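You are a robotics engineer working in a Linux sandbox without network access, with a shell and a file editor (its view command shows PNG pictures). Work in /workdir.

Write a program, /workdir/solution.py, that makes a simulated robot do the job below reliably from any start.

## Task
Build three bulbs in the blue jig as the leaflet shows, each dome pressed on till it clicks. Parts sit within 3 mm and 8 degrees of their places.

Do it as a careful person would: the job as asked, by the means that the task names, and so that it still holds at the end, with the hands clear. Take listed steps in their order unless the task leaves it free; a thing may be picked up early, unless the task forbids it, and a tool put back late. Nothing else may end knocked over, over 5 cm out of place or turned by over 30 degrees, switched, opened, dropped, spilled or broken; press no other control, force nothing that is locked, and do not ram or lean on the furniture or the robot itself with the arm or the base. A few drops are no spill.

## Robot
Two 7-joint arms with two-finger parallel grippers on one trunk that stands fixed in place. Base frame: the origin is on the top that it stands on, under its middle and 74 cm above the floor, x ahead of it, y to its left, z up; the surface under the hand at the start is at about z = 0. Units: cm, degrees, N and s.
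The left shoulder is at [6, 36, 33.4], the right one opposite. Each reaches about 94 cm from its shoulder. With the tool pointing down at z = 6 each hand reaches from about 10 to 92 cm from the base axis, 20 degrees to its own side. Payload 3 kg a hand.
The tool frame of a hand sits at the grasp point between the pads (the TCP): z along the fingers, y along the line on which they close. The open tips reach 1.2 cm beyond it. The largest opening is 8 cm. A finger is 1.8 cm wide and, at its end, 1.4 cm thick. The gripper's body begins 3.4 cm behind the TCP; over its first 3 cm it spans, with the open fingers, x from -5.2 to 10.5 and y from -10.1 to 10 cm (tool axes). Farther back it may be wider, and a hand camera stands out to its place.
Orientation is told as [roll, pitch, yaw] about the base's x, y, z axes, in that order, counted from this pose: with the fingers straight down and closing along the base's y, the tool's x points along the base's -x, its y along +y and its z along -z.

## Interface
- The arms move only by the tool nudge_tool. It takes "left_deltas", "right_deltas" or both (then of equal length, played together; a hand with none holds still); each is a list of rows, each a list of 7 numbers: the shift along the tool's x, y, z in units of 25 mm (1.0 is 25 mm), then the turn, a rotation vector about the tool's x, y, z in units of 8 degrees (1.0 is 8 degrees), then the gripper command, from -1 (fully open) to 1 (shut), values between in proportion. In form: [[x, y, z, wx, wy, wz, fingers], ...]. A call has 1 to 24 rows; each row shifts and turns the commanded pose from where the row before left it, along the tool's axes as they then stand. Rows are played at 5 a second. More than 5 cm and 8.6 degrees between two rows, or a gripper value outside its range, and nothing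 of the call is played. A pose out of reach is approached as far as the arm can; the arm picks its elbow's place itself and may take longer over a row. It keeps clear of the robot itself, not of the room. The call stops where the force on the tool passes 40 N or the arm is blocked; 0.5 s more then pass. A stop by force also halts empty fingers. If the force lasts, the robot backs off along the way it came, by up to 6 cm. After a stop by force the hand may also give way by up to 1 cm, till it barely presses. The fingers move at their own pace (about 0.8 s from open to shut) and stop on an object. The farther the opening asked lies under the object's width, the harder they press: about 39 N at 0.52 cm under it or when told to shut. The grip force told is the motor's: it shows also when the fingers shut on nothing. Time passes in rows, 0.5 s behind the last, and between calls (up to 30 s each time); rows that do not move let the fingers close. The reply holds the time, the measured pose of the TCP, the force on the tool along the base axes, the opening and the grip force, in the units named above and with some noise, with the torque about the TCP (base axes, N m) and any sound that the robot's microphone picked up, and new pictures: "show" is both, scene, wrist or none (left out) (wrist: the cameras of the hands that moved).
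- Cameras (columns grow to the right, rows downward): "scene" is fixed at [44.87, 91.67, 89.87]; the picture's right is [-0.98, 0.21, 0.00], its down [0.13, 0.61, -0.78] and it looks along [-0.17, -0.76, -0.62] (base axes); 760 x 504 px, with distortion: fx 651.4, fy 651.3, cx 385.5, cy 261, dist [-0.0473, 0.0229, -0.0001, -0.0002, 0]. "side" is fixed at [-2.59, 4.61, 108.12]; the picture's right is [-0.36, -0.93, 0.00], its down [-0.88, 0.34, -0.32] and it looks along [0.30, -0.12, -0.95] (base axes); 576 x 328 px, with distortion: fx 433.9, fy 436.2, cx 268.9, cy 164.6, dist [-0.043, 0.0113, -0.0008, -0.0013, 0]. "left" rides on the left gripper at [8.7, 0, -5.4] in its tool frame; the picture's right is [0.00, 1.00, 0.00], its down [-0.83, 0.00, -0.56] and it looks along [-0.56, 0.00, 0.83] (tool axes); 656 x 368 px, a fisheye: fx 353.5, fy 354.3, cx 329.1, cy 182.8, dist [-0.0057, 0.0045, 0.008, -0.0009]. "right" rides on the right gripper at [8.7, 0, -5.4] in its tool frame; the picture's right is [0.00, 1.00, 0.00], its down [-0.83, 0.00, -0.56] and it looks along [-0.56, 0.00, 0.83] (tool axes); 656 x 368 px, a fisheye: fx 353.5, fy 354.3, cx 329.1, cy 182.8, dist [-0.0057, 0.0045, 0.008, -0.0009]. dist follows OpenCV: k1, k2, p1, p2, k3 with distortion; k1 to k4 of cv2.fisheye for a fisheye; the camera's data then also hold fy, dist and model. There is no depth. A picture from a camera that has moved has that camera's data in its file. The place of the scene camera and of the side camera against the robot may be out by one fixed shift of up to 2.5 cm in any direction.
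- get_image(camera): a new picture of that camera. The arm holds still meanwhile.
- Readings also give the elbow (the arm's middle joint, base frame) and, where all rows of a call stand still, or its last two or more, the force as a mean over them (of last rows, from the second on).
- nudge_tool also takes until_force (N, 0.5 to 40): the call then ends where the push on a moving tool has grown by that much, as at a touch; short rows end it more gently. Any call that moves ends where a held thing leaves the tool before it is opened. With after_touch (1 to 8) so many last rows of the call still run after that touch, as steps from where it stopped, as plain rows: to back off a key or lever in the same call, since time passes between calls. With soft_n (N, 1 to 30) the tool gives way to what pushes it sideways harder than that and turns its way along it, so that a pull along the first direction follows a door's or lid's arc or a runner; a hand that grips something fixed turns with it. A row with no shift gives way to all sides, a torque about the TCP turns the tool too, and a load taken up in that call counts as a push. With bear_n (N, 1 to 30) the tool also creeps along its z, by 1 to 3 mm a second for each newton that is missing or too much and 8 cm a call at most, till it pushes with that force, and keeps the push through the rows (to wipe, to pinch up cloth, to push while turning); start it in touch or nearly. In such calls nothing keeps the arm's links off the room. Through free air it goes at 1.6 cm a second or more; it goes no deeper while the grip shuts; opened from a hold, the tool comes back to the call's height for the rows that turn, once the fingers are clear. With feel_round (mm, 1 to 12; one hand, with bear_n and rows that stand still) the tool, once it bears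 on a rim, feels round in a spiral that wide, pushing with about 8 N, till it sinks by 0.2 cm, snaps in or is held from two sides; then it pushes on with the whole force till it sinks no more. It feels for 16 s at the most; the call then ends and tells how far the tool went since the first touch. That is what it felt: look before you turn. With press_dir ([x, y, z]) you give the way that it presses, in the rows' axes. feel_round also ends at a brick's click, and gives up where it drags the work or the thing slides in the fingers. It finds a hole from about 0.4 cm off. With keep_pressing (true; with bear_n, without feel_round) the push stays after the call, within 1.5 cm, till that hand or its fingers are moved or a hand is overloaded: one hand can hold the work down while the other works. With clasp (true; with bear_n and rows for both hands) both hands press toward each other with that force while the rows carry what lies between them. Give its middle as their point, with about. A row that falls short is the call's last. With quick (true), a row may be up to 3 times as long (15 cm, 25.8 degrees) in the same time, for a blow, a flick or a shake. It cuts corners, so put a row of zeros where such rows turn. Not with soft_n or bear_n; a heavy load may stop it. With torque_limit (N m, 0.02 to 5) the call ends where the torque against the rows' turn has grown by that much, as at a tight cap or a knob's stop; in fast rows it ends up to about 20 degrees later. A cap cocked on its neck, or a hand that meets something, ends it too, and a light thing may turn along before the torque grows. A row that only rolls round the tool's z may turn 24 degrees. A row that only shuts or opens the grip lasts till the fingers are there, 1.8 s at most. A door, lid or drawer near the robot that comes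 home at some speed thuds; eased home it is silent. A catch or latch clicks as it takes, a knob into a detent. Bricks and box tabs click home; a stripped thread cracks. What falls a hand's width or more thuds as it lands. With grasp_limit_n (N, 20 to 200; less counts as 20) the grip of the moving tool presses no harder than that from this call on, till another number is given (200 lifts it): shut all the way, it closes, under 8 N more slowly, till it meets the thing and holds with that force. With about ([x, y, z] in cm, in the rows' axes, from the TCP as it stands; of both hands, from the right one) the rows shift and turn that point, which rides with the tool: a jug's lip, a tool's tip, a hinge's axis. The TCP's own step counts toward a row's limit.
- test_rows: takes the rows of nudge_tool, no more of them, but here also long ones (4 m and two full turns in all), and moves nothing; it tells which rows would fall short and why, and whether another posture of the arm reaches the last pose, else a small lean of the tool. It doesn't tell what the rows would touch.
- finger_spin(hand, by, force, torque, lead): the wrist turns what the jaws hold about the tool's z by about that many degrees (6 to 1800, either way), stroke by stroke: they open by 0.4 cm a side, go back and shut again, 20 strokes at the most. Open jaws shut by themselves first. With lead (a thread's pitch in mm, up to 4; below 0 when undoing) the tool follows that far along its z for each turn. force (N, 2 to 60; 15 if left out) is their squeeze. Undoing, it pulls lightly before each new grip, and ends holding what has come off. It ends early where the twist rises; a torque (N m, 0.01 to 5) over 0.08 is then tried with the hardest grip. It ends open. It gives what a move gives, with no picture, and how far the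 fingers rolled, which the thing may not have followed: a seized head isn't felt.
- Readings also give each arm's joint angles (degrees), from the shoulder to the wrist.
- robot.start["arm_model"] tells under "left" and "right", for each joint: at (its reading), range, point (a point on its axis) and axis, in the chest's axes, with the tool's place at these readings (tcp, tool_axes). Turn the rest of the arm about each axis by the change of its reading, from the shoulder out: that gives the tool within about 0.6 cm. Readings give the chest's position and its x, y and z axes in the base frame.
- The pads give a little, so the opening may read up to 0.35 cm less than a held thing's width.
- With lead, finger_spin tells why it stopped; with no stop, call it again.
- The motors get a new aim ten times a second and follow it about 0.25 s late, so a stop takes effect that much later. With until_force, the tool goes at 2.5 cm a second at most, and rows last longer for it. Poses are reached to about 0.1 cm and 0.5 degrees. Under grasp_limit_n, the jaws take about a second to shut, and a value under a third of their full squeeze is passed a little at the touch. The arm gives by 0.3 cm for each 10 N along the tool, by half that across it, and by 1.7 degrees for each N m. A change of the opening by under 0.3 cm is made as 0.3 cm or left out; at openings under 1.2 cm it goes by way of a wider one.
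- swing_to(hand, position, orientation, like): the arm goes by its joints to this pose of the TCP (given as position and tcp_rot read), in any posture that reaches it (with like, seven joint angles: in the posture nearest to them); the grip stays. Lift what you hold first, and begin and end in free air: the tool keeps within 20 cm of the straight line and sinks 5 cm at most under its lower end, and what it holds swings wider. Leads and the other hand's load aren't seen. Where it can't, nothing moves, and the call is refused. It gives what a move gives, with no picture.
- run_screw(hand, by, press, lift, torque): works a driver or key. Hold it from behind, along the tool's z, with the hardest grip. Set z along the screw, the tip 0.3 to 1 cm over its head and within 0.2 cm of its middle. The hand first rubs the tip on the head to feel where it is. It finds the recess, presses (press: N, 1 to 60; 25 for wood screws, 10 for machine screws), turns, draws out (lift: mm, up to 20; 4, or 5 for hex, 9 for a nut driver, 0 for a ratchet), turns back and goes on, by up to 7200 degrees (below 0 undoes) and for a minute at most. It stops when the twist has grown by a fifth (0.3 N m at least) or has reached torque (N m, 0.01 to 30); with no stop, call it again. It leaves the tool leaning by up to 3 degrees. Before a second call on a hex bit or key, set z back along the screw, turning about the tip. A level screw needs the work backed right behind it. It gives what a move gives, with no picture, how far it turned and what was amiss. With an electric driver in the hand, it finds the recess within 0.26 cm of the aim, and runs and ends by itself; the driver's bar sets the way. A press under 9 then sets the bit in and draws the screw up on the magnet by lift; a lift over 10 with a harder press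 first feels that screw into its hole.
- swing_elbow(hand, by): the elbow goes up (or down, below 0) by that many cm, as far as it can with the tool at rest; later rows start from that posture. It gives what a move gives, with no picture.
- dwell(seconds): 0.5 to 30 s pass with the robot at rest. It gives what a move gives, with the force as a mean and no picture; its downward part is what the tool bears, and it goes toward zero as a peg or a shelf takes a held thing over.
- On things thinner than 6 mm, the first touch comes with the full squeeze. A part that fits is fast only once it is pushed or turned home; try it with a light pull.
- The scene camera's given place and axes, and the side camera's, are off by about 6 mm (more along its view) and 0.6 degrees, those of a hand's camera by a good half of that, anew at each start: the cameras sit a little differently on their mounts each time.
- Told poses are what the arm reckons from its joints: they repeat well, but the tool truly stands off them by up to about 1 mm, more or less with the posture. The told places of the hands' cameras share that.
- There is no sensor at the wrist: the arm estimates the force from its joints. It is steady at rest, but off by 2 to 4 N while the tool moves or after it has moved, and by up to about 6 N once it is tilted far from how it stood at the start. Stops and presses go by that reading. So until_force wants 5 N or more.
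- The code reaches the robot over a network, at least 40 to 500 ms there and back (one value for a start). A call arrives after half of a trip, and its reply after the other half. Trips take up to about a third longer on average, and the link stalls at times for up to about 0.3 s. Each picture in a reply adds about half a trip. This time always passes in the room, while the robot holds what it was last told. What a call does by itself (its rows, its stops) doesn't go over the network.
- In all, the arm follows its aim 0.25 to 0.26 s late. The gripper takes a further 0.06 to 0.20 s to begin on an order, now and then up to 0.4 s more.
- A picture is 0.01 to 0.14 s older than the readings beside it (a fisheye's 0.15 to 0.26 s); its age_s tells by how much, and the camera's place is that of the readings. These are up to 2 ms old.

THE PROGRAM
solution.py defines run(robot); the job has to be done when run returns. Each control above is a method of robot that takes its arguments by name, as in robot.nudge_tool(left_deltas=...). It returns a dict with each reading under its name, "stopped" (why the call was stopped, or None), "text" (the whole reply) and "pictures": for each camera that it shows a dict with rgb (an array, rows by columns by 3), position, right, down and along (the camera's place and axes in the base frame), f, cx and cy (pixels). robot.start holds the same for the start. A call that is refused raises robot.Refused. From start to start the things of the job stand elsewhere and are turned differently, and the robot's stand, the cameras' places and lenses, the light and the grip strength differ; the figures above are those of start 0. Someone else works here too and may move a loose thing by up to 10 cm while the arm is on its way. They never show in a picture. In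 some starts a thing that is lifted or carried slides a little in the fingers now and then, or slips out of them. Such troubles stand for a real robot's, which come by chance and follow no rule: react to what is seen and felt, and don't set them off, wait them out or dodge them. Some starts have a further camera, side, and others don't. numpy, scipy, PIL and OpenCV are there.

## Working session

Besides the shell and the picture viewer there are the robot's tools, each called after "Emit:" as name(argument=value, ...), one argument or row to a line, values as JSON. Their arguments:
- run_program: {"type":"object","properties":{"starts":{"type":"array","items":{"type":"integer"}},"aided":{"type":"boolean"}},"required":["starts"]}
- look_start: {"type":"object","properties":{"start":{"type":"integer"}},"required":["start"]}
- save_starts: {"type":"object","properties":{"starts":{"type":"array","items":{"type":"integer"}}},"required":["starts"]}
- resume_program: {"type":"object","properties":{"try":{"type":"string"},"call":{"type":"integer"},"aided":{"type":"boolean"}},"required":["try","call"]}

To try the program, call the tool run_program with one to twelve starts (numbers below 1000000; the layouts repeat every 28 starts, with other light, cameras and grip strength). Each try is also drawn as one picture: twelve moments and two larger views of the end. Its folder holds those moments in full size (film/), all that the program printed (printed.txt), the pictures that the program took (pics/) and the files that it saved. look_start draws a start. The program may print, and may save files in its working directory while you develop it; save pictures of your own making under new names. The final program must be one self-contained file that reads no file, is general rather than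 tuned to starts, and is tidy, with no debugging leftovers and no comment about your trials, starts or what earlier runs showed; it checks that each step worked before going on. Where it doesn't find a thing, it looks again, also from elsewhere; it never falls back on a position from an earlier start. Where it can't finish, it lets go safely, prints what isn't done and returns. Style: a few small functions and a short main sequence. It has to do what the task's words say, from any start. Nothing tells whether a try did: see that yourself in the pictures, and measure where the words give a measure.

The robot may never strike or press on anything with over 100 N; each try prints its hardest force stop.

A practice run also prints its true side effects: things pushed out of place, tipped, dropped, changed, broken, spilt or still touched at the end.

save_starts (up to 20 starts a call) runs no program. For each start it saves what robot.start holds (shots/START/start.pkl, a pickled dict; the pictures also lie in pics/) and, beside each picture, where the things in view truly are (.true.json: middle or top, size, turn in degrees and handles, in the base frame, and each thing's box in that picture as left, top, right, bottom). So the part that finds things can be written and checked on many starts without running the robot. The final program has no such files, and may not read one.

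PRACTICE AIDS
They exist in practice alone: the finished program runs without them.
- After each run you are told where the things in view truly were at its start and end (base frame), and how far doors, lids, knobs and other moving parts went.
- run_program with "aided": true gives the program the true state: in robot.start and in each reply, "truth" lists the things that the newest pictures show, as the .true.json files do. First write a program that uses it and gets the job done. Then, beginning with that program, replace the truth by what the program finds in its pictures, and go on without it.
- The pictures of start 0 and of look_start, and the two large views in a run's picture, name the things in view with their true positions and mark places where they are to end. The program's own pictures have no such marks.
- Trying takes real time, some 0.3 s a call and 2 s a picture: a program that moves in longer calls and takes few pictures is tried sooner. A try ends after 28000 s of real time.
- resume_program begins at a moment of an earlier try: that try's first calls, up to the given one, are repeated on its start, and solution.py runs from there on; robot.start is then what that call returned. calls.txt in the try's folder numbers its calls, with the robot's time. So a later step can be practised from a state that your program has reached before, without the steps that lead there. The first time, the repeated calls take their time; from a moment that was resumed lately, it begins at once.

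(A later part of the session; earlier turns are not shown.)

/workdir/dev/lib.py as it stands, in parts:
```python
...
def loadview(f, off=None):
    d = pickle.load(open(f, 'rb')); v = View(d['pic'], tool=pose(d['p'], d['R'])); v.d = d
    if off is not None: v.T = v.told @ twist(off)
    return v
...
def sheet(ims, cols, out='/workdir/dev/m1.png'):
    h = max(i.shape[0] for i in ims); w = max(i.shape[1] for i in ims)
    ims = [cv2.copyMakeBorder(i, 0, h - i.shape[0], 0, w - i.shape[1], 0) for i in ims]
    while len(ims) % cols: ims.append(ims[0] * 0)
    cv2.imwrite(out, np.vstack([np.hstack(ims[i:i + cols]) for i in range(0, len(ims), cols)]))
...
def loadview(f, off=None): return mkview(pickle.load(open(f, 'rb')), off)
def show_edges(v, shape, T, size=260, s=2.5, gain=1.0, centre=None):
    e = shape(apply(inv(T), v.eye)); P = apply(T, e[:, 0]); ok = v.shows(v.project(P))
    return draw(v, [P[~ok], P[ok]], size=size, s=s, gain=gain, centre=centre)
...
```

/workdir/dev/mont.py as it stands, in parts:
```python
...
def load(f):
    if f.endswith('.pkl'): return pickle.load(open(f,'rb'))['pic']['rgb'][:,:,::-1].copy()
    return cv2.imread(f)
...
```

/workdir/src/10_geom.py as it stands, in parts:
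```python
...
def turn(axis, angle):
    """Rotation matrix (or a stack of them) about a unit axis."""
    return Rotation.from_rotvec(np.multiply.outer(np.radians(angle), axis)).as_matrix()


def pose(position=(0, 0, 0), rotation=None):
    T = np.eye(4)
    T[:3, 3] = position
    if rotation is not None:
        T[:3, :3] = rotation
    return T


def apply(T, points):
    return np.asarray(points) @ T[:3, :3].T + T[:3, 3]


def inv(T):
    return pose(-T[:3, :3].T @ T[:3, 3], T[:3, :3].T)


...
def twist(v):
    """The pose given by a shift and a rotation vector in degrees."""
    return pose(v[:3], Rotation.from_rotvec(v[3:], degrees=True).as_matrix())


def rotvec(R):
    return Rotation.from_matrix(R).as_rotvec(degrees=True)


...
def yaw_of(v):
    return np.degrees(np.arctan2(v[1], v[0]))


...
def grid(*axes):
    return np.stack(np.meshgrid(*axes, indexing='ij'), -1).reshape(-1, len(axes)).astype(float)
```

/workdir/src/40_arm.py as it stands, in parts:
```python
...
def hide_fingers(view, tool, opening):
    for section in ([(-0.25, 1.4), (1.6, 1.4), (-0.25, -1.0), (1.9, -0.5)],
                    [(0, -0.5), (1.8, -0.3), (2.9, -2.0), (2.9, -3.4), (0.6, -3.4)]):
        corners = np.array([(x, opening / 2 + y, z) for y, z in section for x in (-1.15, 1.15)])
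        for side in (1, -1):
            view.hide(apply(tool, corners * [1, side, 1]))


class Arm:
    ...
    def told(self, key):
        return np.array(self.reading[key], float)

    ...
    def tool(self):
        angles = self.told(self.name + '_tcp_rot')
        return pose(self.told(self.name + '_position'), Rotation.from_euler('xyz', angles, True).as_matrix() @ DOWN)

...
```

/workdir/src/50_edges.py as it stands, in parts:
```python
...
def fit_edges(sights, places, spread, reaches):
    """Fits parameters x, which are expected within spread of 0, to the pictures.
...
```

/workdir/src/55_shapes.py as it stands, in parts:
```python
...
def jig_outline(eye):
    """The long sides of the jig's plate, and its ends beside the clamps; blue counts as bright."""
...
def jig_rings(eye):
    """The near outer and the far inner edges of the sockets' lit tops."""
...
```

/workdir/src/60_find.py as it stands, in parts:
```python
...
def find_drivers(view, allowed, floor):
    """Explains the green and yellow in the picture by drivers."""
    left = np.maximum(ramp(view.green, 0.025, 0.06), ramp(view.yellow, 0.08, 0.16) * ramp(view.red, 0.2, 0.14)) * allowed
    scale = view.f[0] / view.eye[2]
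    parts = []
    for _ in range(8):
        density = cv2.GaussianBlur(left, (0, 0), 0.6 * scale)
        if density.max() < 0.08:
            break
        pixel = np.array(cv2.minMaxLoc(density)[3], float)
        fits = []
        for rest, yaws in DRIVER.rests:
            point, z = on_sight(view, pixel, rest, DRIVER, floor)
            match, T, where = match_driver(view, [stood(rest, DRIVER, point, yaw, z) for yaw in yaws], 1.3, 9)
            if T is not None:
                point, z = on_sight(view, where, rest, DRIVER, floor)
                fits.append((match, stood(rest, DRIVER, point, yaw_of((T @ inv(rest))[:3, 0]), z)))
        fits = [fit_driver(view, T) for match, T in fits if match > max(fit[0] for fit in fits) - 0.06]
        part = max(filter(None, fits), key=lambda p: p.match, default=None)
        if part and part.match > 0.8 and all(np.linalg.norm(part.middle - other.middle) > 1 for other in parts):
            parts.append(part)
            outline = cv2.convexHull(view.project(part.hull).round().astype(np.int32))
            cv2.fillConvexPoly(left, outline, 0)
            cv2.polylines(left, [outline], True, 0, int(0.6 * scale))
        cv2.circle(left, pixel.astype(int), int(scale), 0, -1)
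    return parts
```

View /workdir/dev/m1.png

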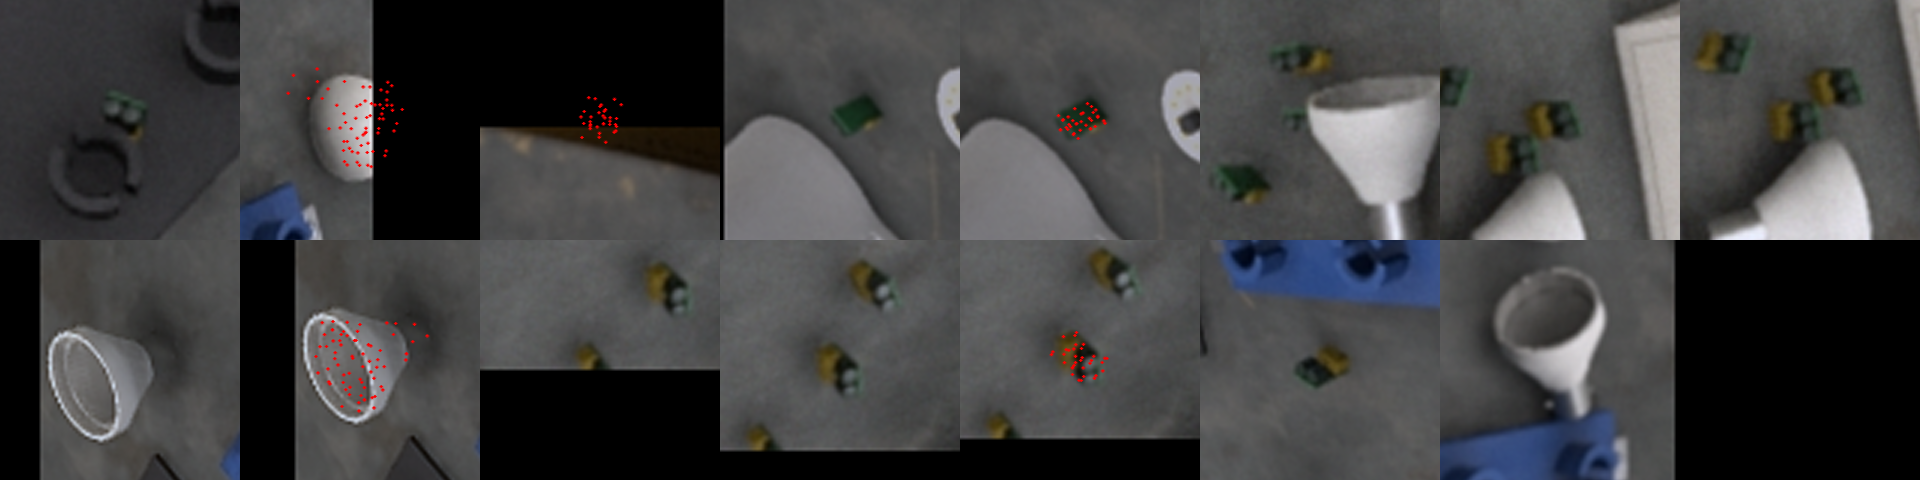

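```bash
cd /workdir && python3 - <<'EOF'
p='src/60_find.py'; s=open(p).read()
s=s.replace("if density.max() < 0.08:","if density.max() < 0.05:")
s+='''

def jig_sights(view):
    return [(view, 400 * view.blue, jig_outline), (view, view.rgb[..., 2], jig_rings)]


def fit_jig(view, T, spread, reaches):
    to_camera = inv(view.T) @ T
    x, match, shown = fit_edges(jig_sights(view), lambda x: [to_camera @ twist(x)] * 2, spread, reaches)
    return T @ twist(x), match * (shown > 0.3)


def fit_mount(views, jig):
    """How the camera really sits against its told place and where the jig is, from pictures of it."""
    for view in views:
        view.T = view.told
        seen, _ = fit_jig(view, jig, [1, 1, 0.4, 0.5, 0.5, 2], (16, 10, 6, 4, 3, 2))
        view.T = jig @ inv(seen) @ view.told
    offsets = [inv(view.T) @ jig for view in views]

    def places(x):
        return [inv(view.told @ twist(x[:6])) @ jig @ twist(x[6:]) for view in views]

    spread = np.array([0.4] * 3 + [0.4] * 3 + [1, 1, 0.05, 0.05, 0.05, 2])
    corners = grid([-10, 10], [-3, 3], [1.5])
    start = least_squares(lambda x: np.r_[np.ravel([apply(a, corners) - apply(b, corners) for a, b in zip(
        places(x), offsets)]) / 0.1, x / spread], np.zeros(12)).x
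    x, match, _ = fit_edges([sight for view in views for sight in jig_sights(view)],
                            lambda x: np.repeat(places(start + x), 2, 0), spread, (4, 3, 2))
    x += start
    return twist(x[:6]), jig @ twist(x[6:]), match
'''
open(p,'w').write(s)
EOF
cat > /tmp/tc.py <<'EOF'
exec(open('/workdir/dev/lib.py').read())
cal=np.load('dev/cal0.npy'); print(cal[11:17],cal[17:23])
ims=[]
for a in 'rl':
    vs=[loadview(f'runs/004_start0/j{a}{i}.pkl') for i in range(5)]
    for v in vs: hide_fingers(v,v.tool,8)
    print([ (v.tool[:3,3].round(0).tolist(),round(yaw_of(-v.tool[:3,0]))) for v in vs])
    for sub in ([0,1,2,3,4],[0,1,2],[2,3,4],[0,3],[1,2],[0]):
        t0=time.time(); M,J,m=fit_mount([vs[i] for i in sub],pose([29.6,-13.4,0],turn(Z,-88)))
        print(a,sub,M[:3,3],rotvec(M[:3,:3]),J[:3,3],round(yaw_of(J[:3,0]),2),round(m,2),'%.2f'%(time.time()-t0))
    M,J,m=fit_mount(vs,pose([29.6,-13.4,0],turn(Z,-88)))
    for v in vs:
        v.T=v.told@M; T,m=fit_jig(v,J,[1,1,.3,.01,.01,2],(4,3,2)); print('   ',T[:3,3],round(yaw_of(T[:3,0]),2),round(m,2))
    for v in vs[:2]: ims.append(show_edges(v,lambda e:np.concatenate([jig_outline(e),jig_rings(e)]),J,size=(480,300),s=2,gain=1.3))
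sheet(ims,2)
EOF
python3 /tmp/tc.py
```

```text
[-0.09  0.08  0.39 -0.54  0.02 -0.19] [-0.09 -0.01  0.05  0.79 -0.03 -0.13]
[([29.0, -13.0, 17.0], 0), ([29.0, -15.0, 17.0], 90), ([31.0, -13.0, 17.0], -180), ([29.0, -13.0, 9.0], 0), ([29.0, -4.0, 9.0], 90)]
r [0, 1, 2, 3, 4] [-0.02  0.11  0.27] [-0.59 -0.16 -0.32] [ 29.17 -12.99   0.04] -89.83 0.8 0.19
r [0, 1, 2] [0.21 0.01 0.27] [-0.83 -0.78 -0.02] [ 29.18 -12.91   0.04] -90.24 0.77 0.11
r [2, 3, 4] [-0.1   0.12  0.33] [-0.47  0.05 -0.2 ] [ 29.18 -13.01  -0.01] -89.93 0.9 0.10
r [0, 3] [-0.05  0.25  0.44] [-0.87 -1.26  1.19] [ 29.44 -13.29   0.03] -91.55 0.96 0.07
r [1, 2] [0.06 0.09 0.29] [-0.56 -0.32 -0.23] [ 29.17 -13.     0.  ] -89.83 0.9 0.08
r [0] [-0.07 -0.    0.37] [-0.52 -0.54 -0.22] [ 29.03 -12.98   0.01] -90.04 1.0 0.04
    [ 29.14 -12.76   0.13] -89.93 1.0
    [ 29.18 -12.97   0.09] -89.61 0.95
    [ 29.13 -12.99  -0.  ] -89.86 0.83
    [ 29.15 -12.99   0.05] -89.77 0.97
    [ 29.15 -13.06   0.06] -90.01 0.98
[([29.0, -13.0, 17.0], 0), ([29.0, -11.0, 17.0], -90), ([31.0, -13.0, 17.0], -180), ([31.0, -13.0, 17.0], -180), ([19.0, -12.0, 11.0], -90)]
l [0, 1, 2, 3, 4] [-0.   -0.06  0.29] [ 0.4  -0.15 -0.23] [ 29.26 -13.11  -0.04] -89.92 0.88 0.17
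l [0, 1, 2] [ 0.04 -0.19  0.3 ] [ 0.12 -0.26 -0.22] [ 29.25 -13.12  -0.05] -89.96 0.9 0.10
l [2, 3, 4] [0.03 0.04 0.22] [ 0.64 -0.2  -0.12] [ 29.29 -13.14   0.  ] -90.05 0.86 0.10
l [0, 3] [0.01 0.02 0.21] [ 0.51 -0.15 -0.18] [ 29.29 -13.1    0.  ] -90.03 0.94 0.07
l [1, 2] [-0.02 -0.16  0.27] [ 0.08 -0.15 -0.15] [ 29.23 -13.14   0.  ] -89.97 0.86 0.07
l [0] [-0.05 -0.03  0.26] [ 0.19 -0.07 -0.1 ] [ 29.38 -13.12   0.  ] -90.11 0.98 0.04
    [ 29.27 -13.12  -0.05] -89.97 0.98
    [ 29.24 -13.15  -0.03] -89.93 0.93
    [ 29.24 -13.14  -0.06] -89.88 0.82
    [ 29.26 -13.08  -0.11] -89.95 0.91
    [ 29.26 -13.11  -0.04] -89.83 0.98
```

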